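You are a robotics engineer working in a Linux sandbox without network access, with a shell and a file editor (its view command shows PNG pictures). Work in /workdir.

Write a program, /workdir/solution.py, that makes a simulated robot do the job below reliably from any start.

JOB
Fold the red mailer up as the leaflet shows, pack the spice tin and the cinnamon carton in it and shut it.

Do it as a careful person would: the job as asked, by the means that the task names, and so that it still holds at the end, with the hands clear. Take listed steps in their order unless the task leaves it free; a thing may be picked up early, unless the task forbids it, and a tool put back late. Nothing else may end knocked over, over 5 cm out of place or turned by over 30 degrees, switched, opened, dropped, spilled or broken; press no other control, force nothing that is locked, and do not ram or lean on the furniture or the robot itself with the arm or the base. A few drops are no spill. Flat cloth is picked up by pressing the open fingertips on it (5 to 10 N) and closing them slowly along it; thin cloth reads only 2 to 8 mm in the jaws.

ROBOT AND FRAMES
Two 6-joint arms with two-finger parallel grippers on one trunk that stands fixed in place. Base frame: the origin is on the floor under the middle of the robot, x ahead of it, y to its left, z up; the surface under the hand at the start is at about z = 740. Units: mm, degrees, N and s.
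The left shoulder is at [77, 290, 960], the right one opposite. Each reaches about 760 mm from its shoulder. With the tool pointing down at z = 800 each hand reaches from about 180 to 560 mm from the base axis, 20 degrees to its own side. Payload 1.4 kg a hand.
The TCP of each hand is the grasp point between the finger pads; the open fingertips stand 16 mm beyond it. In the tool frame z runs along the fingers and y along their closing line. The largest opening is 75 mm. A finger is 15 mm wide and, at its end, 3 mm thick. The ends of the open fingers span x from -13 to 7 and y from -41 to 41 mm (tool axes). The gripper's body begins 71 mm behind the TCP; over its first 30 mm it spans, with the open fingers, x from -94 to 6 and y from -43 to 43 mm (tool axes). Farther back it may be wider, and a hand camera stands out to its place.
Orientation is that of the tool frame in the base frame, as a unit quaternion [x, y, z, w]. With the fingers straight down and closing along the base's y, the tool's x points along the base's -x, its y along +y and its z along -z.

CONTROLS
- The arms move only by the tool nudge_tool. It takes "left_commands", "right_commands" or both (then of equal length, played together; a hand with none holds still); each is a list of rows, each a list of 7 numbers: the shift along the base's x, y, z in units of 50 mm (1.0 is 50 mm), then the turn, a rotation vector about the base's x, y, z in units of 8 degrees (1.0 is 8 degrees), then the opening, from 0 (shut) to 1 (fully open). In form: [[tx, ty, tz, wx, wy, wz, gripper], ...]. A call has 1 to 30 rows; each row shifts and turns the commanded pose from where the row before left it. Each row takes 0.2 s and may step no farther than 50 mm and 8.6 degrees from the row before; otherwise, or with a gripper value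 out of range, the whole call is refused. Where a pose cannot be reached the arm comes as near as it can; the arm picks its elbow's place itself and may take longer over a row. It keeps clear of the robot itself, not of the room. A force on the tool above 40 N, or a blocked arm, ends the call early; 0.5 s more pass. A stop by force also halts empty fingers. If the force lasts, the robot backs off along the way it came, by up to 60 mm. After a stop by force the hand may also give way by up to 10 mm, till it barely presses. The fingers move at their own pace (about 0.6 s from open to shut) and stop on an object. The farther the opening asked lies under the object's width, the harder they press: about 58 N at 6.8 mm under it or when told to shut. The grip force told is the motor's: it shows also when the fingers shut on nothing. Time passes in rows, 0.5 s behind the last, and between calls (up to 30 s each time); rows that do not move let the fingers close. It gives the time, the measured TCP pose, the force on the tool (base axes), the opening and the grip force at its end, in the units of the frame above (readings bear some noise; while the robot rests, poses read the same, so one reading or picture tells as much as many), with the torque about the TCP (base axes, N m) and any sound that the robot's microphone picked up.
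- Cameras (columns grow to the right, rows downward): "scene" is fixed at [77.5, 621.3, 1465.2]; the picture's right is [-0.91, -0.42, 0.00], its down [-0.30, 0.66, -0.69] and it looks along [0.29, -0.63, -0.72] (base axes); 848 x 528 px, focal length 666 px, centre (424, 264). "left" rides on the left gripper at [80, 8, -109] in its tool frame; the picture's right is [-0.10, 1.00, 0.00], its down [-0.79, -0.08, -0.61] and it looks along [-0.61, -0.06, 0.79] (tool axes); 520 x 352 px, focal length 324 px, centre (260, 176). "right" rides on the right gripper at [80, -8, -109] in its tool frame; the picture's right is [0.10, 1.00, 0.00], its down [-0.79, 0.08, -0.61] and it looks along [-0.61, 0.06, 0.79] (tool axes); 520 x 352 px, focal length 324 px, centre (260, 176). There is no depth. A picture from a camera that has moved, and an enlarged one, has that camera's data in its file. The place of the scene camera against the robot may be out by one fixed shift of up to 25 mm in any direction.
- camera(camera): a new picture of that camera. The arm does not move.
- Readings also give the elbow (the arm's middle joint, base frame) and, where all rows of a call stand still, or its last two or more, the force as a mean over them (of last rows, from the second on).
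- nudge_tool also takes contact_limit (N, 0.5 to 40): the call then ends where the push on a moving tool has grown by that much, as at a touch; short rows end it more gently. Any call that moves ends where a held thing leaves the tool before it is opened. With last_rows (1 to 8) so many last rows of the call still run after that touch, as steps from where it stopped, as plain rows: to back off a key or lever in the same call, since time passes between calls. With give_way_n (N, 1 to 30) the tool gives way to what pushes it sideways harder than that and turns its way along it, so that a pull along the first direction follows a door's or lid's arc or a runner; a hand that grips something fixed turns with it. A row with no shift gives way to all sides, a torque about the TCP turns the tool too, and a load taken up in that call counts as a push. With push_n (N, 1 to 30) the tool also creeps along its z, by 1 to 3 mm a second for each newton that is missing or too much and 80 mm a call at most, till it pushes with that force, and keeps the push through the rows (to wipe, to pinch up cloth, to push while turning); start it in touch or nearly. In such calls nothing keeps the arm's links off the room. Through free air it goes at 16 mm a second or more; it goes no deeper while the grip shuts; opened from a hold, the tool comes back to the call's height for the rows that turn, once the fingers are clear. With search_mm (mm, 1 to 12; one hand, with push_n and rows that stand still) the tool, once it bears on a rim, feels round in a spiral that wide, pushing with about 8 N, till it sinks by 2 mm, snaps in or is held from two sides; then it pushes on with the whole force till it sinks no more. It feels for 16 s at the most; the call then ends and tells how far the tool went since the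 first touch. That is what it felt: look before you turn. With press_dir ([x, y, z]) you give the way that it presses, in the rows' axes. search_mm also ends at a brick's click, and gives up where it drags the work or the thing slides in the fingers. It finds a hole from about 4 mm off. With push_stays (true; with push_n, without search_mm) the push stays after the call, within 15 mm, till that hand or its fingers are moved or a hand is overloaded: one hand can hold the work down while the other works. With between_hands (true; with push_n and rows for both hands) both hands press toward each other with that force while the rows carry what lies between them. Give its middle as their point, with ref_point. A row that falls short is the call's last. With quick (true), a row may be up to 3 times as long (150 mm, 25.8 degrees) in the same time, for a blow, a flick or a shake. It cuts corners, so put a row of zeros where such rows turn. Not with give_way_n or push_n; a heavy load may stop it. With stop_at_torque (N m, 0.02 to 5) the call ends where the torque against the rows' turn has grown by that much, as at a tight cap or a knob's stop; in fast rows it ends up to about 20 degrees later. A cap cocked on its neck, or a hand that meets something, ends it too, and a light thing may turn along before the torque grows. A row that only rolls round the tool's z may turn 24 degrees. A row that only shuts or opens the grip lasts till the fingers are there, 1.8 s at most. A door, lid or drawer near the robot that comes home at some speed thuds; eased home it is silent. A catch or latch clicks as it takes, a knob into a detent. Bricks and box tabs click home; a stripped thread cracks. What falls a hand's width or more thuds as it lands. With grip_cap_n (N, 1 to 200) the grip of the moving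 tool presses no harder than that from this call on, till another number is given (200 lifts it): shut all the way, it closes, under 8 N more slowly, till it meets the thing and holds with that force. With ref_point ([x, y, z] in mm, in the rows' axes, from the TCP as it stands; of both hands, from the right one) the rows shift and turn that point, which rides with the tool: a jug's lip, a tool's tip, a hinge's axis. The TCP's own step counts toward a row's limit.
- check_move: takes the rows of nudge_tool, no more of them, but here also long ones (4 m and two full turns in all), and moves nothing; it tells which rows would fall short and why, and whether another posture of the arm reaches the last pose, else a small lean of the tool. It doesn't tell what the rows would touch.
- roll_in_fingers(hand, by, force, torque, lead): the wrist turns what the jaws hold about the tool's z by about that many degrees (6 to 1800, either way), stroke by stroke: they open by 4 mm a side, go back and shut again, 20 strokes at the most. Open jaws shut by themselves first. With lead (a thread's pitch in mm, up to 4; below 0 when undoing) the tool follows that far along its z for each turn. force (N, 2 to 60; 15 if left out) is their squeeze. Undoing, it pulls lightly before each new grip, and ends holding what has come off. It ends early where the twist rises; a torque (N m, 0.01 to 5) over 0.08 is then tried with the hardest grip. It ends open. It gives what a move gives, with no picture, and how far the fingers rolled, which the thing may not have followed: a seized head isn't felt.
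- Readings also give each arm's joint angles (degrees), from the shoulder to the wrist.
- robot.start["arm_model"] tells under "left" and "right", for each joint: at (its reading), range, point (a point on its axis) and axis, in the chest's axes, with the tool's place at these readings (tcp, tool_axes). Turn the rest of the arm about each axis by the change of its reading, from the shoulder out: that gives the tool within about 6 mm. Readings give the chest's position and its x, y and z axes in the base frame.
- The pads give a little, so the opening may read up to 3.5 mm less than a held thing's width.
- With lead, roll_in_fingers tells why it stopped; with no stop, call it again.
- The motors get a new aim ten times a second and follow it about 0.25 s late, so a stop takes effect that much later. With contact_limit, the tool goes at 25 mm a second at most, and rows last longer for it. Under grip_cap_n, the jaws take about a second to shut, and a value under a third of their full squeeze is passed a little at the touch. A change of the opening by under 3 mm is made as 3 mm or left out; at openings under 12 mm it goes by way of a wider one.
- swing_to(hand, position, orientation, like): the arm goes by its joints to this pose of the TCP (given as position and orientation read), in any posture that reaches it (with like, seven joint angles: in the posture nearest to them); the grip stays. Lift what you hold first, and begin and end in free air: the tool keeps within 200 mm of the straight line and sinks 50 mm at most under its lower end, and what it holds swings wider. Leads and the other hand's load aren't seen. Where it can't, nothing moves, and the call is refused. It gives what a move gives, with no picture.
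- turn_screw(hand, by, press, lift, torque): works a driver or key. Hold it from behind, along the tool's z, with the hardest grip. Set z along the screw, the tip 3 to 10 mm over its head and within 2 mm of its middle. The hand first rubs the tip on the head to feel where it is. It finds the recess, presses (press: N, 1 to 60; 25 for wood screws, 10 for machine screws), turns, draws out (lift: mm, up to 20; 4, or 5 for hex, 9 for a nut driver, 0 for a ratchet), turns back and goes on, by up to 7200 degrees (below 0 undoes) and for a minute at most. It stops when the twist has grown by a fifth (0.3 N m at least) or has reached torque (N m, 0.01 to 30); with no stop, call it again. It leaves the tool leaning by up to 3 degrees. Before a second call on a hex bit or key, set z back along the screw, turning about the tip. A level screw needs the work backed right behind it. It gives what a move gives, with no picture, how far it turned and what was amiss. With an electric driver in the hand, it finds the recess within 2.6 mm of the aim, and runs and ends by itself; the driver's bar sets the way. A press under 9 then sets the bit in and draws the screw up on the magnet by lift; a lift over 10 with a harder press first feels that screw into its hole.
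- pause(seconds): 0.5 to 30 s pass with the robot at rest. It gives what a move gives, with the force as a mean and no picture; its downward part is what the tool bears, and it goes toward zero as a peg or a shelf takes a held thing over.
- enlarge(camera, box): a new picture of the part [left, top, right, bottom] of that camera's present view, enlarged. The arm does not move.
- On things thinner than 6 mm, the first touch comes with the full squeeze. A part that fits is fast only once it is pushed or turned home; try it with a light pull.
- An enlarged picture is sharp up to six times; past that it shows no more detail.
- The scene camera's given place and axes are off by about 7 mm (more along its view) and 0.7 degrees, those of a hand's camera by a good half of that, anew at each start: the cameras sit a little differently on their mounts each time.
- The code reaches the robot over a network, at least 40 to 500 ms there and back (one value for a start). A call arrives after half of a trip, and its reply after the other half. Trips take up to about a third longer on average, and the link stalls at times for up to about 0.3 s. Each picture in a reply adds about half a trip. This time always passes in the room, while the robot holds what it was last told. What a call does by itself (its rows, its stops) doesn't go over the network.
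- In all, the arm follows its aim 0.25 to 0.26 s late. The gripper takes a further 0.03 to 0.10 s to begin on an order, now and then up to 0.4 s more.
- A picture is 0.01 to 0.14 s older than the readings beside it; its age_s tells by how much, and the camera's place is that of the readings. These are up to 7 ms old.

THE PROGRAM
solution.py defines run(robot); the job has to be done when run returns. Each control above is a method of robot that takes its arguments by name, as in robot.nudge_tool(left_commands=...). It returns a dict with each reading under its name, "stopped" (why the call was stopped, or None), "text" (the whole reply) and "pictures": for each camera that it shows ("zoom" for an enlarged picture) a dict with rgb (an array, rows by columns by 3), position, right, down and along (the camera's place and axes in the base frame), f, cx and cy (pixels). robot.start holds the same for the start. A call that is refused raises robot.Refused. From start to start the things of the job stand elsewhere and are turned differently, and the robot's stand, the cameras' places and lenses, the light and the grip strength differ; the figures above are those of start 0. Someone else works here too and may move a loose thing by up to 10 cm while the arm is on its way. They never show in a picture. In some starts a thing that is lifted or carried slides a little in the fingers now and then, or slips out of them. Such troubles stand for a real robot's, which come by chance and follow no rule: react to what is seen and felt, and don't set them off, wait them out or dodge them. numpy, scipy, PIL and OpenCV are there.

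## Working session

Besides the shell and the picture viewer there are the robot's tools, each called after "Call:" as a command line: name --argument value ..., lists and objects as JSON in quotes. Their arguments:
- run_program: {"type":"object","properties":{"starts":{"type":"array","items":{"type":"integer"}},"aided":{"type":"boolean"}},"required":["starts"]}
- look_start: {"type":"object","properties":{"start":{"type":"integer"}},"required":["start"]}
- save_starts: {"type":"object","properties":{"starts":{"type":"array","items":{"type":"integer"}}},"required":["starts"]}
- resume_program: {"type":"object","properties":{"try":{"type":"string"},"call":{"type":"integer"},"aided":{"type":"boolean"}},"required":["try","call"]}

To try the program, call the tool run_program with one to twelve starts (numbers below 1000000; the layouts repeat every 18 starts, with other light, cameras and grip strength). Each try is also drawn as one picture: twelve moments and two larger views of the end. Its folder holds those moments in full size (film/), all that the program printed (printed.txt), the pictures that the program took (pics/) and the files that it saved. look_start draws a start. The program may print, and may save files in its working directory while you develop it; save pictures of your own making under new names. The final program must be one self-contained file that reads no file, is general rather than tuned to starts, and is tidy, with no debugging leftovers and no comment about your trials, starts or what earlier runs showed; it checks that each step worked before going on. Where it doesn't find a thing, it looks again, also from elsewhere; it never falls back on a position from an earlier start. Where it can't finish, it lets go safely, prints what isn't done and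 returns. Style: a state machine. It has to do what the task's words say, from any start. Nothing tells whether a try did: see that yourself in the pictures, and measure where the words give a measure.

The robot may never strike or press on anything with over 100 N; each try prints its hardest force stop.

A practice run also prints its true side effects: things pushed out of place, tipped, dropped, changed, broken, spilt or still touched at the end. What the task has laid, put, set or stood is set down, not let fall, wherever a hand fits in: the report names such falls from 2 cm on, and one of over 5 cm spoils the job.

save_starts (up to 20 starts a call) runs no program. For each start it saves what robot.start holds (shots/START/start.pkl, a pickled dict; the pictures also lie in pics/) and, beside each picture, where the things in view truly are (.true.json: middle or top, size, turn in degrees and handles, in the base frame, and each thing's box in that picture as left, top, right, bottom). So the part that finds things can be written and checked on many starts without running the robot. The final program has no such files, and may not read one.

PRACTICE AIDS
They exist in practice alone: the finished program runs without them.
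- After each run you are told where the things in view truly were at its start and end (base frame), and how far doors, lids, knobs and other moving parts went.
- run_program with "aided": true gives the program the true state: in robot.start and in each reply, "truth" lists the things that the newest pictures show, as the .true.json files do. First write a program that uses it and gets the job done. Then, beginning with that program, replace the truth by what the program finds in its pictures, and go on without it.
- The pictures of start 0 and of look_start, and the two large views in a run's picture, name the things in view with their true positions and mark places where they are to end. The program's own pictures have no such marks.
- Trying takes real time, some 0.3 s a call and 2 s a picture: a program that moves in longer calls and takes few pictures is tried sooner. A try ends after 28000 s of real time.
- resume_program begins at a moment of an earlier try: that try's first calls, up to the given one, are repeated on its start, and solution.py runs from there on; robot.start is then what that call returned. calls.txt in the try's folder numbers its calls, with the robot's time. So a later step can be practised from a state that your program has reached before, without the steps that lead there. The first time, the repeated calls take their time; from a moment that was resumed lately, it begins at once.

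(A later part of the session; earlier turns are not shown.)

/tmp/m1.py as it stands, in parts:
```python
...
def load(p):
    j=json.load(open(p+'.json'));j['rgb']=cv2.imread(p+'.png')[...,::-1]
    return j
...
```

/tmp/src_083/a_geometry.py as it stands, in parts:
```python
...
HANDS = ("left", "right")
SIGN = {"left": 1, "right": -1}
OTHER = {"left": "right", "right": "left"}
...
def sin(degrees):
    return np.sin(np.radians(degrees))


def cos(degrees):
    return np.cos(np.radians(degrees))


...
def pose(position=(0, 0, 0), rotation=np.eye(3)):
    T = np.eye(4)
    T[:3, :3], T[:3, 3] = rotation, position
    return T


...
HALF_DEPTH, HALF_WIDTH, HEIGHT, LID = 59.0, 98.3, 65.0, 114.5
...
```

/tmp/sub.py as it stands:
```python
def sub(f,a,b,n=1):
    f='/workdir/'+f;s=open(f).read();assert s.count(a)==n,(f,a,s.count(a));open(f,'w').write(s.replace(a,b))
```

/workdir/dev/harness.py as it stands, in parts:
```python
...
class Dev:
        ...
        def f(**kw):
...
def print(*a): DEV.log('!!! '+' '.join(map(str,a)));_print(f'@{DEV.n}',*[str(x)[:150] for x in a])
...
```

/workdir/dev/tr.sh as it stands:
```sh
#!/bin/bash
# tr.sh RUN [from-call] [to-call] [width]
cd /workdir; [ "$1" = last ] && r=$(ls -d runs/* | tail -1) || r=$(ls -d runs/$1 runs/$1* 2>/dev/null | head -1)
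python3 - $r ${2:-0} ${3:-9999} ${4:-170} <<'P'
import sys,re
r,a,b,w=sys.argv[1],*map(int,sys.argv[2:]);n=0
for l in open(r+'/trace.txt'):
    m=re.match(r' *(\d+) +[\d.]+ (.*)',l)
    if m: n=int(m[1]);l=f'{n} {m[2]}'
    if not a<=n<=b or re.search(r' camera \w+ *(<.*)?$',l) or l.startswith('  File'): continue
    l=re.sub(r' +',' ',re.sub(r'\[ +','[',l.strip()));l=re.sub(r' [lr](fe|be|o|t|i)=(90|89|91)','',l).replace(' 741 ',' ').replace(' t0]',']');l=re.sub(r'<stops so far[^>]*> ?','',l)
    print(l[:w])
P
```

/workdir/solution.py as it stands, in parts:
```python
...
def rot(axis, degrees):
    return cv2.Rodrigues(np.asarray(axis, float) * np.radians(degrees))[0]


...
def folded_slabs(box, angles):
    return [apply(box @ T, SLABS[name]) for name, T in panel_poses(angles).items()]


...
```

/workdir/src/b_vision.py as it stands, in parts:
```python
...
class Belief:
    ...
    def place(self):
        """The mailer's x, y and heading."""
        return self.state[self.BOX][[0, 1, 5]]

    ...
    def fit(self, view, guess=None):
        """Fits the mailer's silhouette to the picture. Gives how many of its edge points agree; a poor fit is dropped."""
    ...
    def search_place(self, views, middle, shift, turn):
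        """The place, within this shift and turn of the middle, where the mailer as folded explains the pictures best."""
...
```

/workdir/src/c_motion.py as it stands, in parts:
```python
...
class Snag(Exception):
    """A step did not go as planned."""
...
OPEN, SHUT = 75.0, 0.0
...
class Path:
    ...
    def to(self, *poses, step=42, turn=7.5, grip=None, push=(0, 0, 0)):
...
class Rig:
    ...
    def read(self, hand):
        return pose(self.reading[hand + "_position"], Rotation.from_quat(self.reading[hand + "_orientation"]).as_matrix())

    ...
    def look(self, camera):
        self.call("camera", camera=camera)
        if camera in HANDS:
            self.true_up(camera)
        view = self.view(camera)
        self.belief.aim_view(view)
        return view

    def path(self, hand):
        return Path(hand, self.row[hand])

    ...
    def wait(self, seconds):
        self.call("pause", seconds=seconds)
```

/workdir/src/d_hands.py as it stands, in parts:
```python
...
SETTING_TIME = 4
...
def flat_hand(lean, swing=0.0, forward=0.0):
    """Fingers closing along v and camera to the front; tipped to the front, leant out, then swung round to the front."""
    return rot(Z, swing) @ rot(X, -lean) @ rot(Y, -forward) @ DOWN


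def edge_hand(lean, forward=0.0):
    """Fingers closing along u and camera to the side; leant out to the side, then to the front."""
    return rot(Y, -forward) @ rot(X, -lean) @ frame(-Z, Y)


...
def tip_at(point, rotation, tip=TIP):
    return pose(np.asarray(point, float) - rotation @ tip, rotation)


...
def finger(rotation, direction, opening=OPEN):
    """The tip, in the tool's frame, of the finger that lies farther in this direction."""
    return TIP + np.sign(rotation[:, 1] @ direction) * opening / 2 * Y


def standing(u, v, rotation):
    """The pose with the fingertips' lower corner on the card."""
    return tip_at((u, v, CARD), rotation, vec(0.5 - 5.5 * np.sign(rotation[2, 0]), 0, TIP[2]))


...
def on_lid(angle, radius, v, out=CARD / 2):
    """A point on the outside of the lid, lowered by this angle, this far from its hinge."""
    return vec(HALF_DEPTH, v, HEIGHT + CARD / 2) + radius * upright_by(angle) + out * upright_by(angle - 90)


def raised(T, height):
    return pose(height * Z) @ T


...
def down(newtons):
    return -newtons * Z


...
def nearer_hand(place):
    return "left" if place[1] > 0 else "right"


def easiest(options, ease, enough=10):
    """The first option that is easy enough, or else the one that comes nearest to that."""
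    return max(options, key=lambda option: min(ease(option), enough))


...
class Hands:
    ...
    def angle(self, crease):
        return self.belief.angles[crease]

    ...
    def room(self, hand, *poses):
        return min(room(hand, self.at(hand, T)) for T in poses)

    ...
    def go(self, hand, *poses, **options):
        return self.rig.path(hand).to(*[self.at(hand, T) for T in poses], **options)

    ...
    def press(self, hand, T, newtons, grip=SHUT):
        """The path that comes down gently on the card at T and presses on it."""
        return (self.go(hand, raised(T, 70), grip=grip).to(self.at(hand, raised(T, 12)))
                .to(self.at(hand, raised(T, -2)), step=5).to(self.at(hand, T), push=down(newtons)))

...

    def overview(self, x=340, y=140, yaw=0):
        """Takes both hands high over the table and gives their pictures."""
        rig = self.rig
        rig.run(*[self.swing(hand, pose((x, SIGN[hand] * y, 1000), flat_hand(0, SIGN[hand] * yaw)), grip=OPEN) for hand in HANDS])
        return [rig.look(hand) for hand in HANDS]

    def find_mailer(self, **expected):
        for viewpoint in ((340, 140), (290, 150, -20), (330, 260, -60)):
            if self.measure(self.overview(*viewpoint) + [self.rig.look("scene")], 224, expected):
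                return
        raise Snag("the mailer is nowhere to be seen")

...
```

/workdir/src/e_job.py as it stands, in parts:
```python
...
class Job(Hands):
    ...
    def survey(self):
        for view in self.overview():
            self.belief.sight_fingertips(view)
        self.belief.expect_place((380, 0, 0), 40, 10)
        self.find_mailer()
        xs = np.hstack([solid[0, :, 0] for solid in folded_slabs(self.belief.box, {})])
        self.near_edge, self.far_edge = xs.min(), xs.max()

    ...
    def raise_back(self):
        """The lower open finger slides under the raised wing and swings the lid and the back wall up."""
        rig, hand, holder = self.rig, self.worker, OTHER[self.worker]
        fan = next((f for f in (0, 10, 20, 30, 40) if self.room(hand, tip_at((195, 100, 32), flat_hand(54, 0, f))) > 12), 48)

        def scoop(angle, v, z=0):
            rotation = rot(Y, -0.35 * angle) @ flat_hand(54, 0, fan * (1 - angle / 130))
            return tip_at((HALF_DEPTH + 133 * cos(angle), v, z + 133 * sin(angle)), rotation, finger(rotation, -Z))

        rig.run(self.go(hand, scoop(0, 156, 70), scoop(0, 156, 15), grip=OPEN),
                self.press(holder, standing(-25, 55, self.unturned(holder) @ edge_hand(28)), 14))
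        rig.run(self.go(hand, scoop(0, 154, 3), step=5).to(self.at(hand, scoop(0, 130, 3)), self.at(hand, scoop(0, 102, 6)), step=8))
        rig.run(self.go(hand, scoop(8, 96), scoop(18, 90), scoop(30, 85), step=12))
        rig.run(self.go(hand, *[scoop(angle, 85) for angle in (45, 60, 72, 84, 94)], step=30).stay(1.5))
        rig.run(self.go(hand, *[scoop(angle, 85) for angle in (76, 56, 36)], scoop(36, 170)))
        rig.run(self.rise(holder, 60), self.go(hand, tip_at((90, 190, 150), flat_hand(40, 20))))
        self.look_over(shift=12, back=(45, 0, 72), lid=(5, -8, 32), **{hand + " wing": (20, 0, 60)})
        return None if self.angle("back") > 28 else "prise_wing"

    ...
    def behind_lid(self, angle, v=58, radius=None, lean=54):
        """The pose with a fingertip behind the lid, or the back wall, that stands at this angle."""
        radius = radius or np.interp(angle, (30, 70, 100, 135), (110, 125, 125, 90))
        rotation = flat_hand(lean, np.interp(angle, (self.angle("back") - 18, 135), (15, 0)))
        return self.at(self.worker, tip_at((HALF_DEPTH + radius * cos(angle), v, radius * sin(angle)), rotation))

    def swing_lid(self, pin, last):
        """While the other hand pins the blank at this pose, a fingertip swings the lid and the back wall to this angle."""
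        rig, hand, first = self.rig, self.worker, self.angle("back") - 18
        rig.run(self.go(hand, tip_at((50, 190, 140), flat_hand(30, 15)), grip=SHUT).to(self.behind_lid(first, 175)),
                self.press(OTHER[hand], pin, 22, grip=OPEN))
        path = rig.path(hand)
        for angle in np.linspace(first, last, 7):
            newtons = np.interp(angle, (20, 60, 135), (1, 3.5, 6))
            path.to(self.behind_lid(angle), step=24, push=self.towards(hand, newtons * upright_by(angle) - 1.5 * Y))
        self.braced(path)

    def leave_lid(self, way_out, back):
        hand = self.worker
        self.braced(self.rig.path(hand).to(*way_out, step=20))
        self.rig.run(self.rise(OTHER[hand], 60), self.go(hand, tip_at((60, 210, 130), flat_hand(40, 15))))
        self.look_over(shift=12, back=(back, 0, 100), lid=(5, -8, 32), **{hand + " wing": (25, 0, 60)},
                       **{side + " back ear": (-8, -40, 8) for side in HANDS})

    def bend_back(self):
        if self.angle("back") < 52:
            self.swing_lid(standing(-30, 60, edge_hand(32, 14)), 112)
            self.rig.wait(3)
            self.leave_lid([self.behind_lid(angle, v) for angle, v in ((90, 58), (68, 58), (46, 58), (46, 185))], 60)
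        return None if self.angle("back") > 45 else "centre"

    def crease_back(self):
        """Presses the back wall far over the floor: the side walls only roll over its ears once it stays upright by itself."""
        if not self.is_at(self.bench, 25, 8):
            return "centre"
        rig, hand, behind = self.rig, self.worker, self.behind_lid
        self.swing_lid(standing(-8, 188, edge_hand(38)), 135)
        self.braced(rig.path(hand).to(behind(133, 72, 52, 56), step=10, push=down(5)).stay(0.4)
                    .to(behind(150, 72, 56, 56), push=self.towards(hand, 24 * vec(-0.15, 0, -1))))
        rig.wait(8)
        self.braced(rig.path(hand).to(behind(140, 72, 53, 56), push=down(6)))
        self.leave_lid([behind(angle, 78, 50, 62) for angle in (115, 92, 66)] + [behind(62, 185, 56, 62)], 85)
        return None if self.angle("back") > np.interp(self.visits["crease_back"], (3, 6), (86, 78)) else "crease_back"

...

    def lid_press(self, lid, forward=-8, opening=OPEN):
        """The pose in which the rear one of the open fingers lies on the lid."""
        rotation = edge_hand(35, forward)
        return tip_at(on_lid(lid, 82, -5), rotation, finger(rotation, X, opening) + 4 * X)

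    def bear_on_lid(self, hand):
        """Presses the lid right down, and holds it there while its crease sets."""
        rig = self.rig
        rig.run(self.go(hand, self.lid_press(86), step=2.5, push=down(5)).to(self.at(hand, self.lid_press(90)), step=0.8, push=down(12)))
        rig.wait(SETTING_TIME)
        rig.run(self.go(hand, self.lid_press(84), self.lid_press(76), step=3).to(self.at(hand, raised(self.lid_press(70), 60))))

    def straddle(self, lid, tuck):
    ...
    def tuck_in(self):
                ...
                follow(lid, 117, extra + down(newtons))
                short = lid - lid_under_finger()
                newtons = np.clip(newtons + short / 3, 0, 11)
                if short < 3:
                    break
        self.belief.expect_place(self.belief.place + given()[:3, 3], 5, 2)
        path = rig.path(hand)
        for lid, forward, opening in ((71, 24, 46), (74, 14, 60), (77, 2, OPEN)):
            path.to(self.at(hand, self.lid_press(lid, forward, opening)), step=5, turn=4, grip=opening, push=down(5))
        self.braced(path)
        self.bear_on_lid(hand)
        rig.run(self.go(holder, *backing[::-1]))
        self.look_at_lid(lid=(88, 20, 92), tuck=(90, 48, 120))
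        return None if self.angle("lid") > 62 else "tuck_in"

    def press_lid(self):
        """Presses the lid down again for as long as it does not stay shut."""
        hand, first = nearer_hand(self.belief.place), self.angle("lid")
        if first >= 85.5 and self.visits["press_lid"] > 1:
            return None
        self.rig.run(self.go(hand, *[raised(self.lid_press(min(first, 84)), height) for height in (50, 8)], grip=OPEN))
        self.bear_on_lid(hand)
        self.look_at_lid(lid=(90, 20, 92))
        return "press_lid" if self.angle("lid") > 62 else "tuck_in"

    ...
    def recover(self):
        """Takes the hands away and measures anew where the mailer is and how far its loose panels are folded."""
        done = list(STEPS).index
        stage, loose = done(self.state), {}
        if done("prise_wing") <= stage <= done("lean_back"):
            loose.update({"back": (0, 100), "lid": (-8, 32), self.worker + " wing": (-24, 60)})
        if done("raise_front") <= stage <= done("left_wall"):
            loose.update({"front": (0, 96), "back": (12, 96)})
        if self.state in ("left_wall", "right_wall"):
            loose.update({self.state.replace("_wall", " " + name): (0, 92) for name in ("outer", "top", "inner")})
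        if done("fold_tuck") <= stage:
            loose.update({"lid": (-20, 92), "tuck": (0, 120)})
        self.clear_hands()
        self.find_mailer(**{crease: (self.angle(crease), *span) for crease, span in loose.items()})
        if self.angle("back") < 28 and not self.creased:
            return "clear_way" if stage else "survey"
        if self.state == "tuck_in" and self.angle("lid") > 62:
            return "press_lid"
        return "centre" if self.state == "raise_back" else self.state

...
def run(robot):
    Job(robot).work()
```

View /workdir/runs/087_start84/film.png

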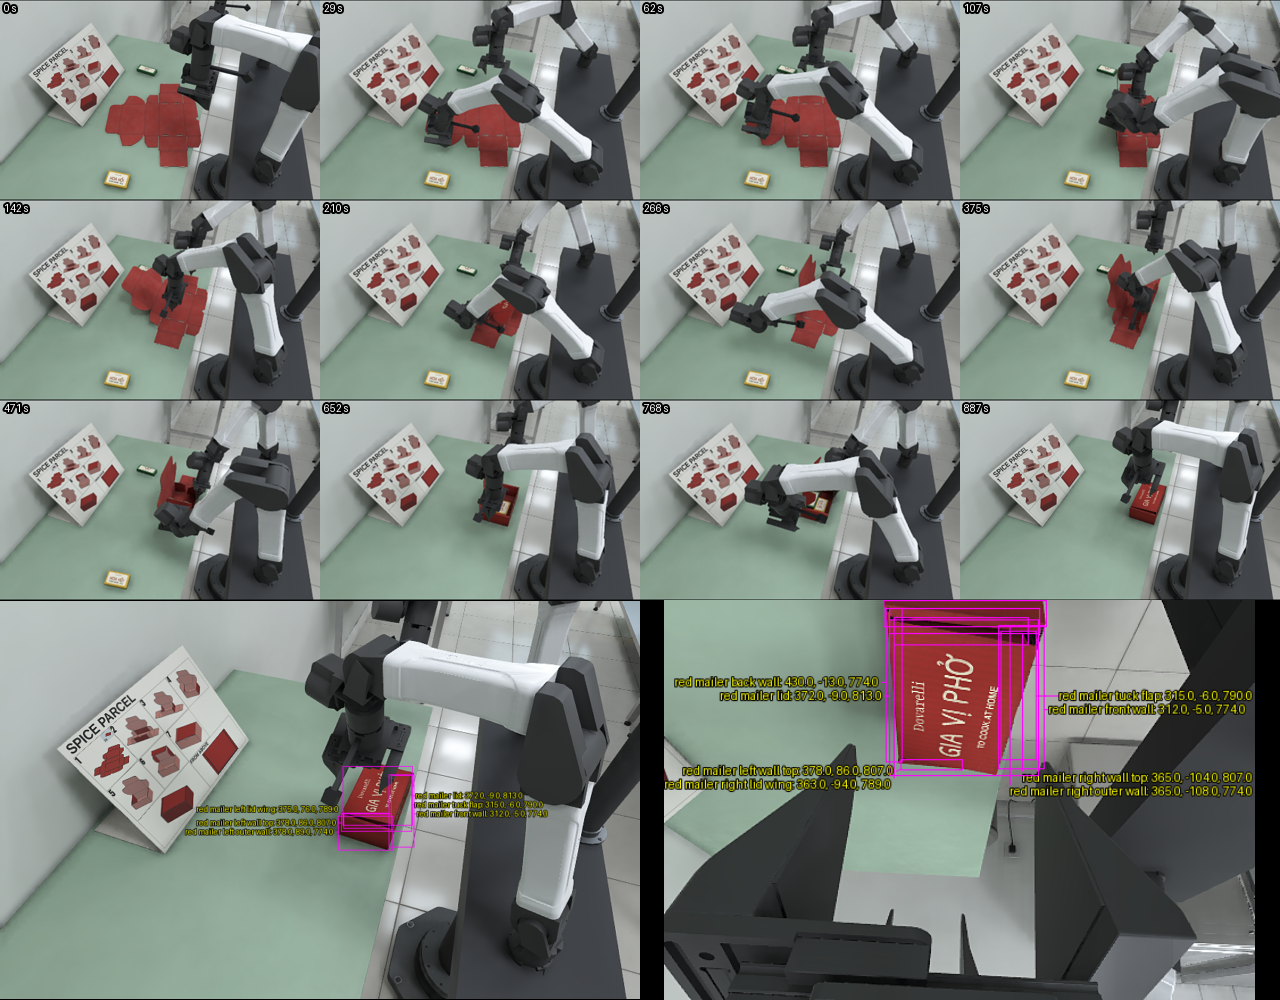

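```bash
cd /workdir; cat > dev/lp.py <<'P'
import sys,re,glob
for r in sorted(glob.glob('runs/0[6-9]*'))+sorted(glob.glob('runs/1*')):
    if len(sys.argv)>1 and r.split('/')[1]<sys.argv[1]: continue
    try: L=open(r+'/trace.txt').read().splitlines()
    except: continue
    lid=None;out=[];k=0;w={}
    for l in L:
        m=re.search(r' lid=(-?\d+)',l)
        if m: lid=int(m[1])
        for n in('LLW','RLW','TF'):
            m=re.search(rf' {n}=(-?\d+)',l)
            if m: w[n]=int(m[1])
        if l.startswith('--- tuck_in'): out.append('|T lw%s rw%s tf%s'%(w.get('LLW'),w.get('RLW'),w.get('TF')))
        m=re.search(r'bear_on_lid (\w):\[ *(-?\d+) +(-?\d+) +(-?\d+)\] lag\[ *(-?\d+) +(-?\d+) +(-?\d+)\] F\[ *(-?\d+) +(-?\d+) +(-?\d+)',l)
        if m:
            if int(m[4])<120: out.append(f'{m[1]}({m[2]},{m[3]} F{m[10]}){lid}')
            else: out[-1]+=f'>{lid}'
    if any('>' in o for o in out): print(r[5:],*out)
P
python3 dev/lp.py | cut -c1-230
```

```text
076_start36 |T lw96 rw97 tf52 l(-41,-8 F12)91>91 r(-52,1 F16)91>91
076_start41 |T lw97 rw99 tf52 l(-44,-2 F16)87>54 |T lw97 rw99 tf48 l(-43,-6 F14)86>54 |T lw97 rw99 tf52 l(-44,-6 F16)86>54 |T lw97 rw99 tf49 l(-44,-6 F19)86>54 |T lw97 rw99 tf50 l(-45,-4 F18)87>81 l(-48,-5 F3)85 l(-48,-5 F3)85 l(-
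076_start42 |T lw97 rw96 tf49 l(-41,-6 F13)91>91 r(-54,-2 F13)91>91
076_start43 |T lw96 rw94 tf52 l(-42,-9 F13)91>91 r(-52,-2 F16)91>91
076_start47 |T lw95 rw96 tf48 l(-31,-12 F20)69>42 |T lw95 rw96 tf80 l(-44,-8 F12)91>91 l(-51,1 F16)91>91
076_start48 |T lw95 rw96 tf51 l(-19,-18 F16)33>21 |T lw95 rw96 tf88 l(-41,-14 F0)90 |T lw95 rw96 tf90 |T lw95 rw96 tf88 |T lw95 rw96 tf88 |T lw95 rw96 tf100 |T lw95 rw96 tf88
076_start50 |T lw95 rw94 tf53 l(-42,-11 F13)91>91 r(-57,0 F16)91>91
077_start41 |T lw96 rw98 tf69 l(-38,-8 F14)91>91 r(-56,2 F14)91>91
078_start41 |T lw96 rw98 tf69 l(-43,-5 F13)91>91
079_start48 |T lwNone rwNone tfNone l(-19,-18 F19)45 l(-20,-19 F1)40>23 |T lw95 rw96 tf87 l(-30,-13 F22)70>42 |T lw95 rw96 tf87 l(-42,-9 F13)91>91
080_start48 |T lwNone rwNone tfNone l(-50,-9 F15)91>91
083_start57 |T lw97 rw96 tf51 l(-56,-4 F12)91>91 r(-67,2 F14)91>91
083_start58 |T lw95 rw96 tf48 l(-53,-2 F13)91>91 r(-69,0 F17)91>91
083_start62 |T lw95 rw96 tf53 l(-54,-5 F12)91>91 r(-68,2 F15)91>91
083_start63 |T lw96 rw96 tf48 l(-52,-8 F13)91>91 l(-68,-2 F16)91>91
083_start64 |T lw96 rw96 tf48 l(-53,-5 F13)91>91 r(-63,1 F17)91>91
083_start67 |T lw96 rw97 tf52 l(-51,-4 F12)91>91 r(-65,4 F15)91>91
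083_start70 |T lw96 rw95 tf52 l(-51,-7 F11)91>91 r(-65,2 F14)91>89
087_start73 |T lw99 rw96 tf49 l(-55,-6 F12)91>91 r(-66,3 F15)91>91
087_start74 |T lw96 rw95 tf49 l(-40,-7 F19)59>35 |T lw96 rw95 tf87 l(-53,-7 F14)91>91 r(-66,-1 F17)91>82 r(-63,3 F13)92>82 r(-61,4 F14)91>82 r(-63,4 F13)92>81 r(-62,4 F14)92>82 r(-63,4 F16)91>82
087_start75 |T lw96 rw94 tf52 l(-54,-7 F14)91>91 r(-66,0 F14)91>91
087_start78 |T lw96 rw94 tf52 l(-52,-2 F15)91>91 r(-71,0 F14)91>88
087_start83 |T lw95 rw96 tf50 l(-53,-6 F10)91>91 r(-66,2 F18)91>89
087_start84 |T lw95 rw96 tf47 l(-45,-6 F13)91>91 r(-67,1 F17)91>81 r(-65,3 F13)91>81 r(-63,2 F13)91>83
087_start86 |T lw95 rw95 tf54 l(-50,-5 F13)91>91 r(-67,0 F14)91>91
087_start87 |T lw96 rw95 tf52 l(-51,-5 F13)91>91 r(-68,3 F14)91>91
```

```bash
cd /workdir; python3 - <<'P'
import cv2,numpy as np
r='runs/087_start89/'
import glob
a=[cv2.imread(r+f) for f in('fit_007_left.jpg','fit_007_right.jpg')]
fs=sorted(glob.glob(r+'pics/0*_left.png'));print([f[-12:-9] for f in fs][:30])
b=[cv2.imread(r+'pics/%03d_left.png'%n) for n in(24,25)]
b=[x if x is not None else a[0]*0 for x in b]
cv2.imwrite('/tmp/a.png',np.vstack([np.hstack(a),np.hstack(b)]))
P
for s in 72 73 74 75 77 78 79 83 84 86 87; do echo $s $(dev/tr.sh 087_start$s 0 7 | grep fit | cut -d' ' -f2) "|" $(dev/tr.sh 087_start$s | grep -E 'sight .* (left|right) \[' | awk '{print}' | sed -E 's/.*sight (.).* (l|r)(eft|ight) .* mis ([0-9.]+) err (.*)/\1\2:\4\5/' | head -7); done
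```

```text
['000', '002', '005', '009', '017', '021', '024', '026', '036', '044', '046', '048', '051', '063', '072', '074', '076', '078', '090']
72 r157 l156 s302 | cr:2.4[-0.2 -5.3] cr:1.1[-1.6 -5.6] sl:1.3[4.6 -3.5] sl:1.4[4.9 -2.8] cr:1.2[-2.7 -10.5] sl:1.7[1. -2.]
73 r153 l98 s213 | cr:1.1[0.8 -0.8] cr:0.6[-0.8 3.2] cr:0.4[-0.5 5.6] cr:0.5[-0.6 -4. ] sl:6.6[1.6 4.6] sl:1.4[-4.2 0.7] sl:1.3[-3.3 1.9]
74 s265 l142 r110 | cr:1.3[1.8 -3.8] cr:1.3[-1.1 -4.5] cr:2.1[-0.5 -0.2] cr:7.8[-0.8 0.5] cr:1.3[-0.2 -4. ] cr:1.4[-0.1 -5.3] cr:1.3[-0.9 -5.2]
75 l203 r136 s205 | cr:1.4[-0.2 -6.8] cr:1.6[-5.5 -1.3] cr:1.6[-5.2 -1.1] cr:1.5[-4.6 -3.4] sl:1.8[2.7 -6.1] sl:1.2[4.6 -4.4] cr:1.3[-5.7 -7.5]
77 l170 s289 r118 | cr:8.5[6.5 -2.1] cr:1.5[-4.7 -4.5] cr:1.4[-4.8 -4.9] cr:1.1[-4.4 -5.2] sl:2.7[1.8 1.9] sl:1.5[0.3 -2.1]
78 l159 r130 s199 | cr:1.3[-0.8 -2.3] cr:1.0[-3.7 -0.8] cr:0.9[-3.4 -0.5] cr:0.9[-4.1 -3.1] sl:1.4[-0.1 1.1] sl:1.4[-1.5 -0.1] sl:1.7[-1.4 2.7]
79 l147 r138 s219 | cr:1.9[3.3 0.5] cr:1.1[2.6 1.9] cr:1.1[2.4 2.4] cr:1.2[2.5 1.1] sl:1.4[1.2 5.4] sl:1.5[-1.6 4.9] sl:1.5[-0.8 4.9]
83 l192 r131 s181 | cr:1.1[-0.6 4.4] cr:0.2[0.8 7.6] cr:0.3[1. 9.9] cr:0.3[1.2 7. ] cr:0.2[1.6 7.5] cr:0.5[2.9 6.5] sl:1.7[-4.2 8.7]
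84 l195 r153 s270 | cl:30.6[63.2 11.2] cr:6.5[-3.7 -14.6] cr:0.9[-5.3 1.2] sl:8.7[-2.9 -13. ] sl:1.4[-8.9 1.8] sl:1.5[-9.2 1.9] sl:1.8[-9.3 -5.9]
86 r166 l101 s227 | cr:1.0[-8.8 -2.3] sl:1.7[-5.1 3.1] sl:1.9[-7. 3.2] sl:1.8[-7.1 2.2] sl:1.7[-7.3 4.2] sl:1.7[-5.8 3.9] sl:1.3[-8.2 -3. ]
87 l169 r147 s226 | cr:1.4[0.4 -3.8] cr:1.1[-0.9 -2.7] sl:1.3[3.1 -2. ] sl:1.3[1.9 -0.9] sl:1.2[1.7 -0.6] cr:1.0[-1.9 -6. ] sl:1.3[0.7 1.3][ WARN:0@0.024] global loadsave.cpp:275 findDecoder imread_('runs/087_start89/pics/025_left.png'): can't open/read file: check file path/integrity
```

View /tmp/a.png

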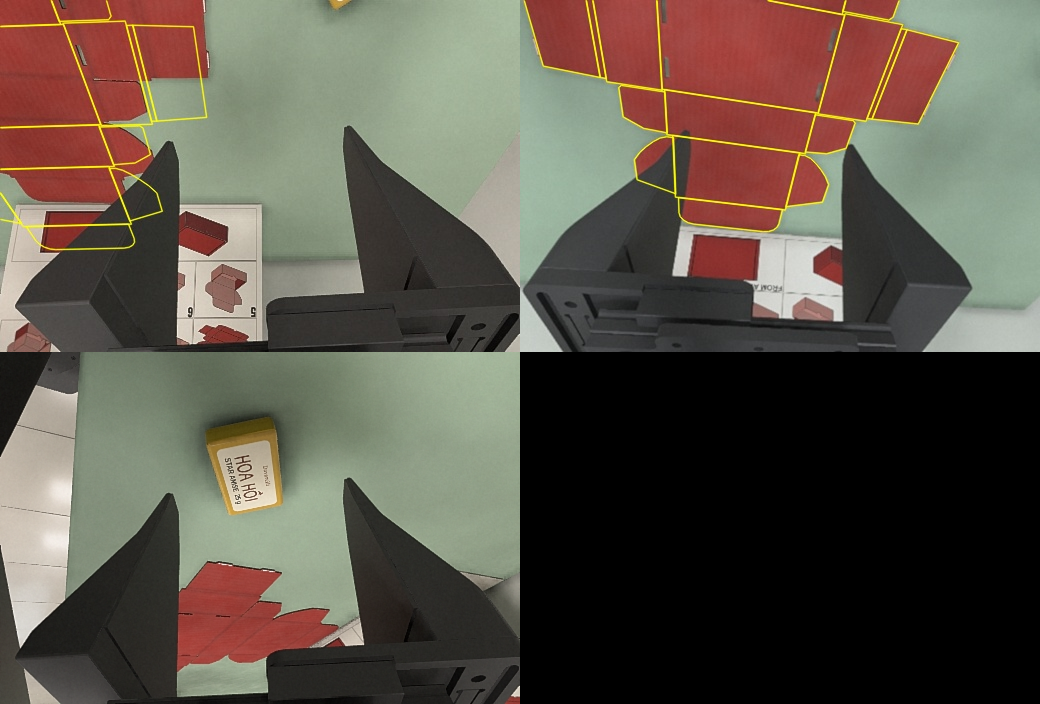

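```bash
cd /workdir; dev/tr.sh 087_start75 30 148 170 | grep -v -e ' settle' -e let_go -e sight -e close_look -e hover -e overview| cut -c1-150 | sed -e 's/ w[0-9]* / /g'; dev/tr.sh 087_start75 272 300 200 | cut -c1-190
```

```text
31 clear_way l:[-36 208 171] lag[-1 -1 3] F[4 0 0] [373 64 -2]
--- lay_blank @31
--- prise_wing @31
33 prise l:[197 114 65] lag[-3 -3 -1] F[-7 2 1] [373 64 -2]
fit l52 [374.7 60.4 -3.2]
35 prise l:[196 115 13] lag[-3 -3 2] F[5 -1 0] [373 64 -2]
42 prise l:[190 113 0] lag[1 -7 3] F[-4 3 21] [375 67 742 -2]
43 prise l:[191 104 11] lag[0 -2 5] F[1 0 19] [375 66 742 -2] LLW=6
44 prise l:[192 119 13] lag[-1 -11 -3] F[4 0 8] [375 66 742 -2]
45 prise l:[190 114 1] lag[1 -9 3] F[-3 4 18] [375 67 742 -2]
46 prise l:[191 111 11] lag[0 -9 2] F[-1 2 18] [375 67 742 -2] LLW=26
47 prise l:[192 122 11] lag[0 -14 -2] F[-1 2 8] [375 67 742 -2] LLW=8
48 prise l:[195 114 61] lag[-2 -2 4] F[0 -1 -1] [375 66 742 -2]
fit l45 [375.6 61.2 -2.9] lw=7
--- raise_back @49
50 raise_back l:[193 135 43] lag[-1 -1 2] F[-1 -1 1] r:[-26 -53 1] lag[0 1 4] F[1 1 15] [375 66 -2]
51 raise_back l:[208 101 36] lag[-16 -21 0] F[6 5 -1] [380 63 -6] LLW=5 tin[559 266 750 -125 0]
52 raise_back l:[168 66 89] lag[0 -3 7] F[5 0 -2] [381 62 -7] LLW=10
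53 raise_back l:[32 64 158] lag[1 -1 0] F[2 1 -2] [381 62 -7]
54 raise_back l:[161 150 105] lag[-1 -2 2] F[-5 -2 1] [381 62 -7]
55 raise_back l:[93 192 148] lag[-3 -2 2] F[2 0 -1] r:[-24 -51 63] lag[-1 -1 2] F[-1 -1 -2] [381 62 -7]
56 look_over l:[1 217 156] lag[-1 -2 4] F[2 0 1] r:[1 -216 159] lag[-1 1 1] F[0 1 -1] [381 62 -7]
fit r178 [382.9 55.5 -8. ] lw=10
fit l211 [379.7 55.8 -7.8] lw=9
--- prise_wing @58
60 prise r:[189 -113 57] lag[5 1 7] F[-1 0 1] [381 62 -7]
trued right [-3.9 0.1 -5.9] [-0.3 0.7 0. ]
fit r45 [380.9 60.4 -8.4] lw=9
62 prise r:[195 -110 16] lag[-1 -2 -1] F[7 5 -1] [381 62 -7]
69 prise r:[190 -112 -3] lag[3 1 6] F[-1 -1 16] [381 61 742 -8]
70 prise l:[-10 127 148] lag[-1 -2 2] F[-3 0 -1] [381 61 742 -8]
71 prise r:[199 -103 17] lag[-7 -10 -6] F[-6 -5 4] [381 62 742 -7]
72 prise r:[190 -113 -3] lag[2 2 7] F[2 1 15] [381 62 742 -7]
73 prise l:[-10 127 148] lag[-2 -2 2] F[-2 0 0] [381 62 742 -7]
74 prise r:[191 -106 5] lag[1 -7 4] F[-7 -5 5] [381 65 742 -6]
75 prise r:[198 -111 69] lag[-4 0 -5] F[3 3 -1] [381 64 742 -6]
trued right [3.2 -0.1 3.7] [0.2 -0.4 -0.1]
fit r39 [380.8 62.2 -7.6] lw=9
77 prise r:[192 -112 14] lag[2 1 1] F[7 4 -1] [381 64 742 -6]
84 prise r:[191 -108 -4] lag[5 0 7] F[-2 -2 18] [381 64 742 -6]
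85 prise l:[-7 125 148] lag[-3 -2 2] F[-1 0 0] [381 64 742 -6]
86 prise l:[-7 125 148] lag[-3 -2 2] F[-1 1 0] [381 64 742 -6]
87 prise r:[191 -108 -4] lag[5 0 7] F[-5 -4 17] [381 64 742 -6]
88 prise l:[-7 125 148] lag[-3 -1 2] F[0 1 -1] [381 64 742 -6]
89 prise r:[196 -105 9] lag[0 -5 0] F[-5 -5 6] [381 64 742 -6]
90 prise r:[193 -111 63] lag[1 -1 1] F[10 6 1] [381 64 742 -6]
fit r0 [380.8 62.2 -7.6] lw=9
fit r0 [338.8 34.2 -1.6] lw=9 rw=4
!!! Could not prise the blank off the table: the mailer is not where it should be
--- prise_wing @91
trued right [1.2 -1.9 4. ] [0.1 -0.1 0.1]
fit l185 [380.9 57.1 -7.1] lw=9
fit r140 [380.9 59.2 -6.9] lw=9
fit s195 [381.6 59.1 -7. ] lw=9
--- clear_way @99
102 clear_way r:[7 -332 172] lag[0 0 2] F[0 0 -2] [381 64 742 -6]
105 clear_way l:[-57 208 172] lag[-1 -1 2] F[5 0 2] [381 64 742 -6]
--- lay_blank @105
107 drag l:[0 129 3] lag[0 -2 0] F[-2 1 13] r:[187 -106 -1] lag[2 -2 5] F[1 1 12] [381 64 -6]
108 drag l:[-35 124 3] lag[-15 -3 0] F[5 1 7] r:[160 -102 0] lag[-14 -4 -1] F[7 1 7] [355 62 -4]
109 drag l:[-49 128 91] lag[-1 -7 2] F[-1 0 -3] r:[147 -104 86] lag[-1 -1 3] F[-1 0 -2] [353 62 742 -5]
trued right [0.8 2.2 -2.9] [-0.1 -0.1 0. ]
fit l163 [353.5 57.1 -5.4] lw=9
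fit r135 [353.6 57.1 -5.4] lw=9
fit s202 [353.5 57.5 -5.3] lw=9
--- lay_blank @113
115 drag l:[1 129 3] lag[0 -1 1] F[-2 0 14] r:[187 -108 0] lag[3 0 4] F[-2 0 11] [353 62 -5]
116 drag l:[-6 128 4] lag[-15 -3 -1] F[5 0 8] r:[184 -100 0] lag[-3 8 0] F[1 -6 8] [351 63 -4]
117 drag l:[-20 134 91] lag[-2 -8 2] F[0 -1 -3] r:[183 -96 90] lag[-2 4 0] F[-1 0 -2] [350 63 742 -4]
fit l163 [351.1 58.1 -4.5] lw=9
fit r135 [350.8 58. -4.5] lw=9
fit s202 [350.7 58.3 -4.5] lw=9
--- lay_blank @121
--- prise_wing @121
123 prise l:[193 114 63] lag[1 -2 1] F[-2 1 2] [350 63 742 -4]
fit l46 [351. 58.1 -4.4] lw=9
125 prise l:[192 112 13] lag[2 -1 2] F[5 -1 1] [350 63 742 -4]
132 prise l:[189 110 0] lag[6 -2 3] F[-4 1 19] [351 65 742 -3]
133 prise l:[190 106 13] lag[6 -2 3] F[-1 2 19] [351 65 742 -3] LLW=37
134 prise l:[191 117 12] lag[4 -6 -1] F[6 -1 7] [351 65 742 -3] LLW=13
135 prise l:[190 114 0] lag[6 -6 3] F[-3 3 17] [352 67 742 -3]
136 prise l:[191 109 16] lag[4 -7 4] F[-3 2 17] [351 65 742 -4] LLW=45
137 prise l:[192 123 16] lag[4 -13 -2] F[4 0 7] [351 65 742 -4] LLW=18
138 prise l:[196 115 61] lag[-2 -3 3] F[7 -2 -1] [351 64 742 -4]
trued left [1.5 2.5 -2.1] [0.2 -0.1 0.1]
fit l45 [351.7 58. -4.3] lw=19
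--- raise_back @139
140 raise_back l:[191 134 49] lag[1 -1 -4] F[1 0 1] r:[-27 -54 3] lag[2 2 2] F[1 -1 15] [351 64 -4]
141 raise_back l:[200 93 44] lag[-8 -13 -8] F[2 4 2] [351 64 -4] LLW=30 tin[563 234 750 -122 0]
142 raise_back l:[170 73 83] lag[-1 -10 14] F[8 2 -5] [352 64 742 -4] BW=17 LLW=41 lid=7
143 raise_back l:[44 74 151] lag[-11 -11 7] F[4 2 -1] [352 64 -4] BW=84 LLW=34
144 raise_back l:[162 149 109] lag[-2 -1 -2] F[-5 -3 1] [352 64 -4] BW=37 LLW=22 lid=1
145 raise_back l:[89 190 151] lag[1 0 -1] F[1 1 -1] r:[-25 -52 66] lag[0 1 -2] F[0 0 -2] [352 64 -4]
146 look_over l:[0 215 161] lag[0 0 -1] F[5 -1 1] r:[-2 -215 163] lag[2 0 -3] F[1 1 -1] [352 64 -4]
fit l167 [349.5 57.8 -5.1] b=37 lw=22
fit r116 [350.2 57.8 -5. ] b=37 lw=22
--- centre @148
272 release_front r:[-61 -54 104] lag[-1 -2 2] F[2 1 -2] w40 [399 7 743 2 t1]
273 lift_flap l:[-59 66 33] lag[-2 -3 0] F[2 -2 2] w2 r:[-27 -245 13] lag[5 1 -1] F[0 0 1] w0 [399 9 759 2 t9]
274 lift_flap r:[-24 -206 13] lag[2 3 -1] F[1 -3 1] w0 [400 9 759 2 t9]
275 lift_flap l:[-60 62 26] lag[-1 -4 0] F[-2 4 22] w2 [400 8 742 3 t1] RIW=7 ROW=13 RWT=8
276 lift_flap r:[-27 -111 84] lag[5 -2 -1] F[1 -2 0] w58 [401 8 743 3 t1] RBE=90 RIW=6 ROW=90
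277 roll_wall r:[-26 -84 73] lag[4 0 2] F[0 -4 5] w58 [401 8 742 3 t1] RIW=13 RWT=36
278 roll_wall r:[-25 -81 49] lag[3 6 6] F[0 -2 1] w58 [401 8 742 3] RIW=11 RWT=87
279 roll_wall r:[-24 -79 38] lag[2 2 1] F[-2 -2 2] w46 [401 8 742 3 t1] RIW=24 RWT=98
280 roll_wall r:[-24 -85 32] lag[2 0 -3] F[-3 -4 4] w28 [401 8 742 3 t1] RIW=53
281 roll_wall r:[-23 -95 32] lag[1 1 -8] F[2 4 6] w10 [401 8 742 3 t1] RFE=90 RIW=108 RWT=70
282 roll_wall r:[-22 -95 32] lag[0 0 0] F[1 1 0] w9 <stopped:stopped in row 3 (left hand): the force on the tool passed its limit at 40 > <stopped in row 3 (left:the force on the tool passed
!!! Could not lock the right wall: a move ended early: stopped in row 3 (left hand): the force on the tool passed its limit at 40 N (the readings are from after the stop); the commanded pose
--- right_wall @282
283 let_go r:[-22 -95 32] lag[0 0 0] F[0 -1 1] w22 [402 8 742 3] RIW=103 RWT=76
284 let_go r:[-52 -96 184] lag[3 0 3] F[-2 -1 -2] w22 [402 8 742 3]
285 let_go l:[-57 61 28] lag[0 0 0] F[1 1 0] w16 [402 8 3]
286 let_go l:[-65 98 175] lag[2 -3 4] F[0 0 -3] w16 [402 8 3]
287 overview l:[-55 141 243] lag[2 -1 1] F[-6 2 -2] w75 r:[-63 -139 242] lag[4 -1 2] F[-4 -1 -2] w75 [402 8 3]
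fit r171 [403.6 1.5 2.7] f=86 b=88 lw=3 rfe=88 rt=56
fit l183 [403.5 3.7 2.6] f=86 b=88 lw=3 rfe=88 rw=-2 rt=61
fit s220 [404.9 3. 2.6] f=86 b=88 lw=3 rfe=84 rw=-2 rt=56
--- right_wall @290
291 hold_front l:[-66 60 20] lag[6 -2 6] F[-1 0 1] w2 [400 7 742 3]
292 hold_front l:[-67 60 19] lag[6 -2 7] F[-1 0 7] w2 [400 7 742 2]
293 hold_front l:[-62 60 20] lag[1 -2 6] F[3 -1 0] w2 [387 6 742 0 t1]
294 hold_front l:[-63 62 19] lag[3 -4 7] F[1 -2 13] w2 [386 6 743 0 t1]
295 prop_back r:[99 -84 31] lag[5 -1 4] F[3 -2 -2] w0 [386 6 743 0 t2] RIW=102 RWT=78
296 prop_back r:[5 -211 120] lag[3 1 4] F[7 -1 0] w0 [384 5 746 0 t4] BW=90 FW=89
297 prop_back r:[-3 -215 158] lag[3 0 2] F[3 0 -1] w0 [384 5 746 0 t4]
fit r73 [374.4 2.7 2.3] f=86 b=92 lw=3 rfe=84 rw=-2 rt=55
299 wall_stands r:[-53 -125 146] lag[3 0 4] F[4 0 1] w75 [384 5 746 0 t4]
trued right [-2. 0.2 -3.3] [0. 0.3 -0. ]
```

```bash
cd /workdir; cat /tmp/sub.py; cat > /tmp/e1.py <<'P'
exec(open('/tmp/sub.py').read())
J='src/e_job.py';H='src/d_hands.py'
sub(J,'''        self.find_mailer()
        xs = np.hstack''','''        self.find_mailer()
        self.calibrate()
        xs = np.hstack''')
sub(H,'''    def overview(self, x=340, y=140, yaw=0):
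        """Takes both hands high over the table and gives their pictures."""
        rig = self.rig
        rig.run(*[self.swing(hand, pose((x, SIGN[hand] * y, 1000), flat_hand(0, SIGN[hand] * yaw)), grip=OPEN) for hand in HANDS])
        return [rig.look(hand) for hand in HANDS]
''','''    def overview(self, x=340, y=140, yaw=0, z=1000, middle=0):
        """Takes both hands high over the table and gives their pictures."""
        rig = self.rig
        rig.run(*[self.swing(hand, pose((x, middle + SIGN[hand] * y, z), flat_hand(0, SIGN[hand] * yaw)), grip=OPEN) for hand in HANDS])
        return [rig.look(hand) for hand in HANDS]

    def calibrate(self):
        """A good fit of the blank in a hand's picture shows how far that arm truly stands from where it reads."""
        belief, unsure = self.belief, set(HANDS)
        for x, yaw in ((310, -25), (280, 0), (330, -50)):
            for view in self.overview(x, 115, yaw, 965, np.clip(belief.place[1], -150, 150)):
                if belief.fit(view, belief.search_place([view], belief.place, 56, 12)) > 70:
                    unsure.discard(view.camera)
            if not unsure:
                return
        raise Snag("a hand's camera gets no good view of the blank")
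''')
sub(J,'''return None if self.angle("back") > 28 else "prise_wing"''','''return None if self.angle("back") > 28 else "lay_blank"''')
sub(J,'''        radius = radius or np.interp(angle, (30, 70, 100, 135), (110, 125, 125, 90))
        rotation = flat_hand(lean, np.interp(angle, (self.angle("back") - 18, 135), (15, 0)))
        return self.at(self.worker, tip_at((HALF_DEPTH + radius * cos(angle), v, radius * sin(angle)), rotation))
''','''        radius = radius or np.interp(angle, (30, 70, 100, 135), (110, 125, 125, 90))
        swing = np.interp(angle, (self.angle("back") - 18, 135), (15, 0))
        options = [tip_at((HALF_DEPTH + radius * cos(angle), v, radius * sin(angle)), flat_hand(lean, swing + more)) for more in range(0, 21, 4)]
        return self.at(self.worker, easiest(options, lambda T: self.room(self.worker, T), 8))
''')
sub(J,'''    def swing_lid(self, pin, last):
        """While the other hand pins the blank at this pose, a fingertip swings the lid and the back wall to this angle."""''',
'''    def swing_lid(self, pin, opening, last):
        """While the other hand pins the blank at this pose, a fingertip swings the lid and the back wall to this angle."""''')
sub(J,"self.press(OTHER[hand], pin, 22, grip=OPEN))","self.press(OTHER[hand], pin, 22, grip=opening))")
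sub(J,"self.swing_lid(standing(-30, 60, edge_hand(32, 14)), 112)","self.swing_lid(standing(-6, 70, edge_hand(35, 33)), SHUT, 114)")
sub(J,"self.swing_lid(standing(-8, 188, edge_hand(38)), 135)","self.swing_lid(standing(-8, 188, edge_hand(38)), OPEN, 135)")
sub(J,'''lid=(5, -8, 32), **{hand + " wing": (25, 0, 60)},''','''lid=(5, -32, 32), **{hand + " wing": (25, 0, 60)},''')
sub(J,'''"back": (0, 100), "lid": (-8, 32), self.worker''','''"back": (0, 100), "lid": (-32, 32), self.worker''')
sub(J,'''    def lid_press(self, lid, forward=-8, opening=OPEN):
        """The pose in which the rear one of the open fingers lies on the lid."""
        rotation = edge_hand(35, forward)
        return tip_at(on_lid(lid, 82, -5), rotation, finger(rotation, X, opening) + 4 * X)

    def bear_on_lid(self, hand):
        """Presses the lid right down, and holds it there while its crease sets."""
        rig = self.rig
        rig.run(self.go(hand, self.lid_press(86), step=2.5, push=down(5)).to(self.at(hand, self.lid_press(90)), step=0.8, push=down(12)))
        rig.wait(SETTING_TIME)
        rig.run(self.go(hand, self.lid_press(84), self.lid_press(76), step=3).to(self.at(hand, raised(self.lid_press(70), 60))))
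''','''    def bear_on_lid(self, hand, radius):
        """Presses the lid right down, this far from its hinge, and holds it there while its crease sets."""
        def at(lid):
            return self.at(hand, lid_press(lid, radius))

        rig = self.rig
        rig.run(rig.path(hand).to(at(86), step=2.5, push=down(5)).to(at(90), step=0.8, push=down(12)))
        rig.wait(SETTING_TIME)
        rig.run(rig.path(hand).to(at(84), at(76), step=3).to(raised(at(70), 60)))
''')
sub(H,'''def raised(T, height):''','''def lid_press(lid, radius, forward=-8, opening=OPEN):
    """The pose in which the rear one of the open fingers lies on the lid."""
    rotation = edge_hand(35, forward)
    return tip_at(on_lid(lid, radius, -5), rotation, finger(rotation, X, opening) + 4 * X)


def raised(T, height):''')
sub(J,"self.lid_press(lid, forward, opening)","lid_press(lid, 82, forward, opening)")
sub(J,'''        self.bear_on_lid(hand)
        rig.run(self.go(holder''','''        self.bear_on_lid(hand, 82)
        rig.run(self.go(holder''')
sub(J,'''        hand, first = nearer_hand(self.belief.place), self.angle("lid")
        if first >= 85.5 and self.visits["press_lid"] > 1:
            return None
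        self.rig.run(self.go(hand, *[raised(self.lid_press(min(first, 84)), height) for height in (50, 8)], grip=OPEN))
        self.bear_on_lid(hand)
''','''        hand, first = "left", self.angle("lid")
        if first >= 85.5:
            return None
        self.rig.run(self.go(hand, *[raised(lid_press(min(first, 84), 64), height) for height in (50, 8)], grip=OPEN))
        self.bear_on_lid(hand, 64)
''')
P
python3 /tmp/e1.py && python3 dev/build.py && time dev/mk2.sh 2 4 12 16 17 10
```

```text
def sub(f,a,b,n=1):
    f='/workdir/'+f;s=open(f).read();assert s.count(a)==n,(f,a,s.count(a));open(f,'w').write(s.replace(a,b))
start 2 @358 The mailer is folded, packed and shut.
again {'crease_back': 4}
start 4 @356 The mailer is folded, packed and shut.
again {'crease_back': 4, 'pack_carton': 3}
start 12 @358 The mailer is folded, packed and shut.
again {'crease_back': 4, 'pack_carton': 3}
start 16 @360 The mailer is folded, packed and shut.
again {'crease_back': 4}
start 17 @349 The mailer is folded, packed and shut.
again {'crease_back': 4}
start 10 @367 The mailer is folded, packed and shut.
again {'crease_back': 4}

bend_back/swing_lid left leaflet 16:-15@80 2:-1@80 (2)
raise_front/scoop_front left plate 17:-1@149 10:0@167 16:1@157 2:2@157 12:2@147 (5)
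pack_tin/pack/fetch/find/close_look right lid 12:4@238 16:4@250 4:5@238 17:5@240 2:6@248 (6)
pack_tin/pack/slide right lid 16:3@253 10:3@261 17:5@243 2:7@251 4:8@241 (5)
pack_carton/pack/put_in right lid 2:9@266 12:9@259 10:9@276 (3)
pack_carton/pack/put_in/set_down right lid 2:0@268 4:0@258 12:0@261 16:0@270 17:0@260 (6)
pack_carton/pack/fetch/find/close_look right lid 16:5@272 2:6@270 17:7@262 4:8@260 12:8@266 (5)
pack_tight/pack/fetch/find/close_look right lid 16:6@280 10:6@283 2:7@273 17:8@270 4:10@271 (5)
raise_back left spice tin 4:5@55 (1)
pack_carton/pack/slide right lid 4:8@266 12:9@269 (2)
pack_carton/pack/fetch/find/close_look left lid 10:4@280 4:6@268 12:6@263 (3)
right_wall/lock_wall/seat_wall hands 12:11@218 (1)
pack_tight/pack/fetch/find/close_look left lid 17:3@265 10:5@288 16:6@275 12:8@274 (4)
survey/calibrate/overview right reach 16:4@8 (1)
crease_back/swing_lid left leaflet 16:8@88 (1)
left_wall/lock_wall/prop_back left leaflet 10:7@197 16:8@187 (2)
survey/calibrate/overview left reach 17:-15@8 (1)
right_wall/release_front hands 17:11@222 (1)
bend_back/swing_lid right leaflet 10:-12@90 (1)
real	1m58.090s
user	3m33.937s
sys	0m4.588s
```

```bash
cd /workdir; python3 - <<'P'
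import json,glob,numpy as np
G={'__name__':'sol'};exec(compile(open('/workdir/solution.py').read(),'s','exec'),G);globals().update({k:v for k,v in G.items() if not k.startswith('__') and k!='print'})
for n in range(18):
    tr={t['name']:t for c in('scene','left','right') for t in json.load(open(f'shots/{n}/pics/000_{c}.true.json'))['things']}
    m=tr['red mailer'];B=pose((*m['centre'][:2],740),rot(Z,m['yaw']+90));xs=np.hstack([s[0,:,0] for s in folded_slabs(B,{})])
    l=tr.get('leaflet');print(n,'near %.0f far %.0f'%(xs.min(),xs.max()),l and (l['centre'],l['size'],l.get('tilt')))
for y in(25,0,-20):
  print(y,[[round(room('left',pose((x,y,z),flat_hand(0,yaw)))) for yaw in(0,-25,-50)] for x in(280,310,330) for z in(965,)])
P
```

```text
0 near 190 far 631 None
1 near 153 far 604 None
2 near 120 far 576 None
3 near 246 far 671 None
4 near 291 far 734 None
5 near 159 far 610 None
6 near 158 far 609 None
7 near 154 far 609 None
8 near 175 far 633 None
9 near 156 far 592 None
10 near 110 far 565 None
11 near 218 far 657 None
12 near 272 far 725 None
13 near 321 far 766 None
14 near 150 far 605 None
15 near 180 far 635 None
16 near 105 far 562 None
17 near 250 far 680 None
25 [[11, 9, 9], [8, 7, 6], [6, 4, 4]]
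0 [[8, 7, 6], [5, 3, 3], [3, 0, 0]]
-20 [[6, 4, 3], [3, 0, -1], [-1, -4, -6]]
```

```bash
cd /workdir; cat > /tmp/e1.py <<'P'
exec(open('/tmp/sub.py').read())
J='src/e_job.py';H='src/d_hands.py'
sub(H,"((310, -25), (280, 0), (330, -50))","((295, -25), (280, 0), (310, -50))")
sub(H,"yaw, 965, np.clip(belief.place[1], -150, 150))","yaw, 955, np.clip(belief.place[1], -90, 90))")
P
python3 /tmp/e1.py && python3 dev/build.py
```

```text
(no output)
```

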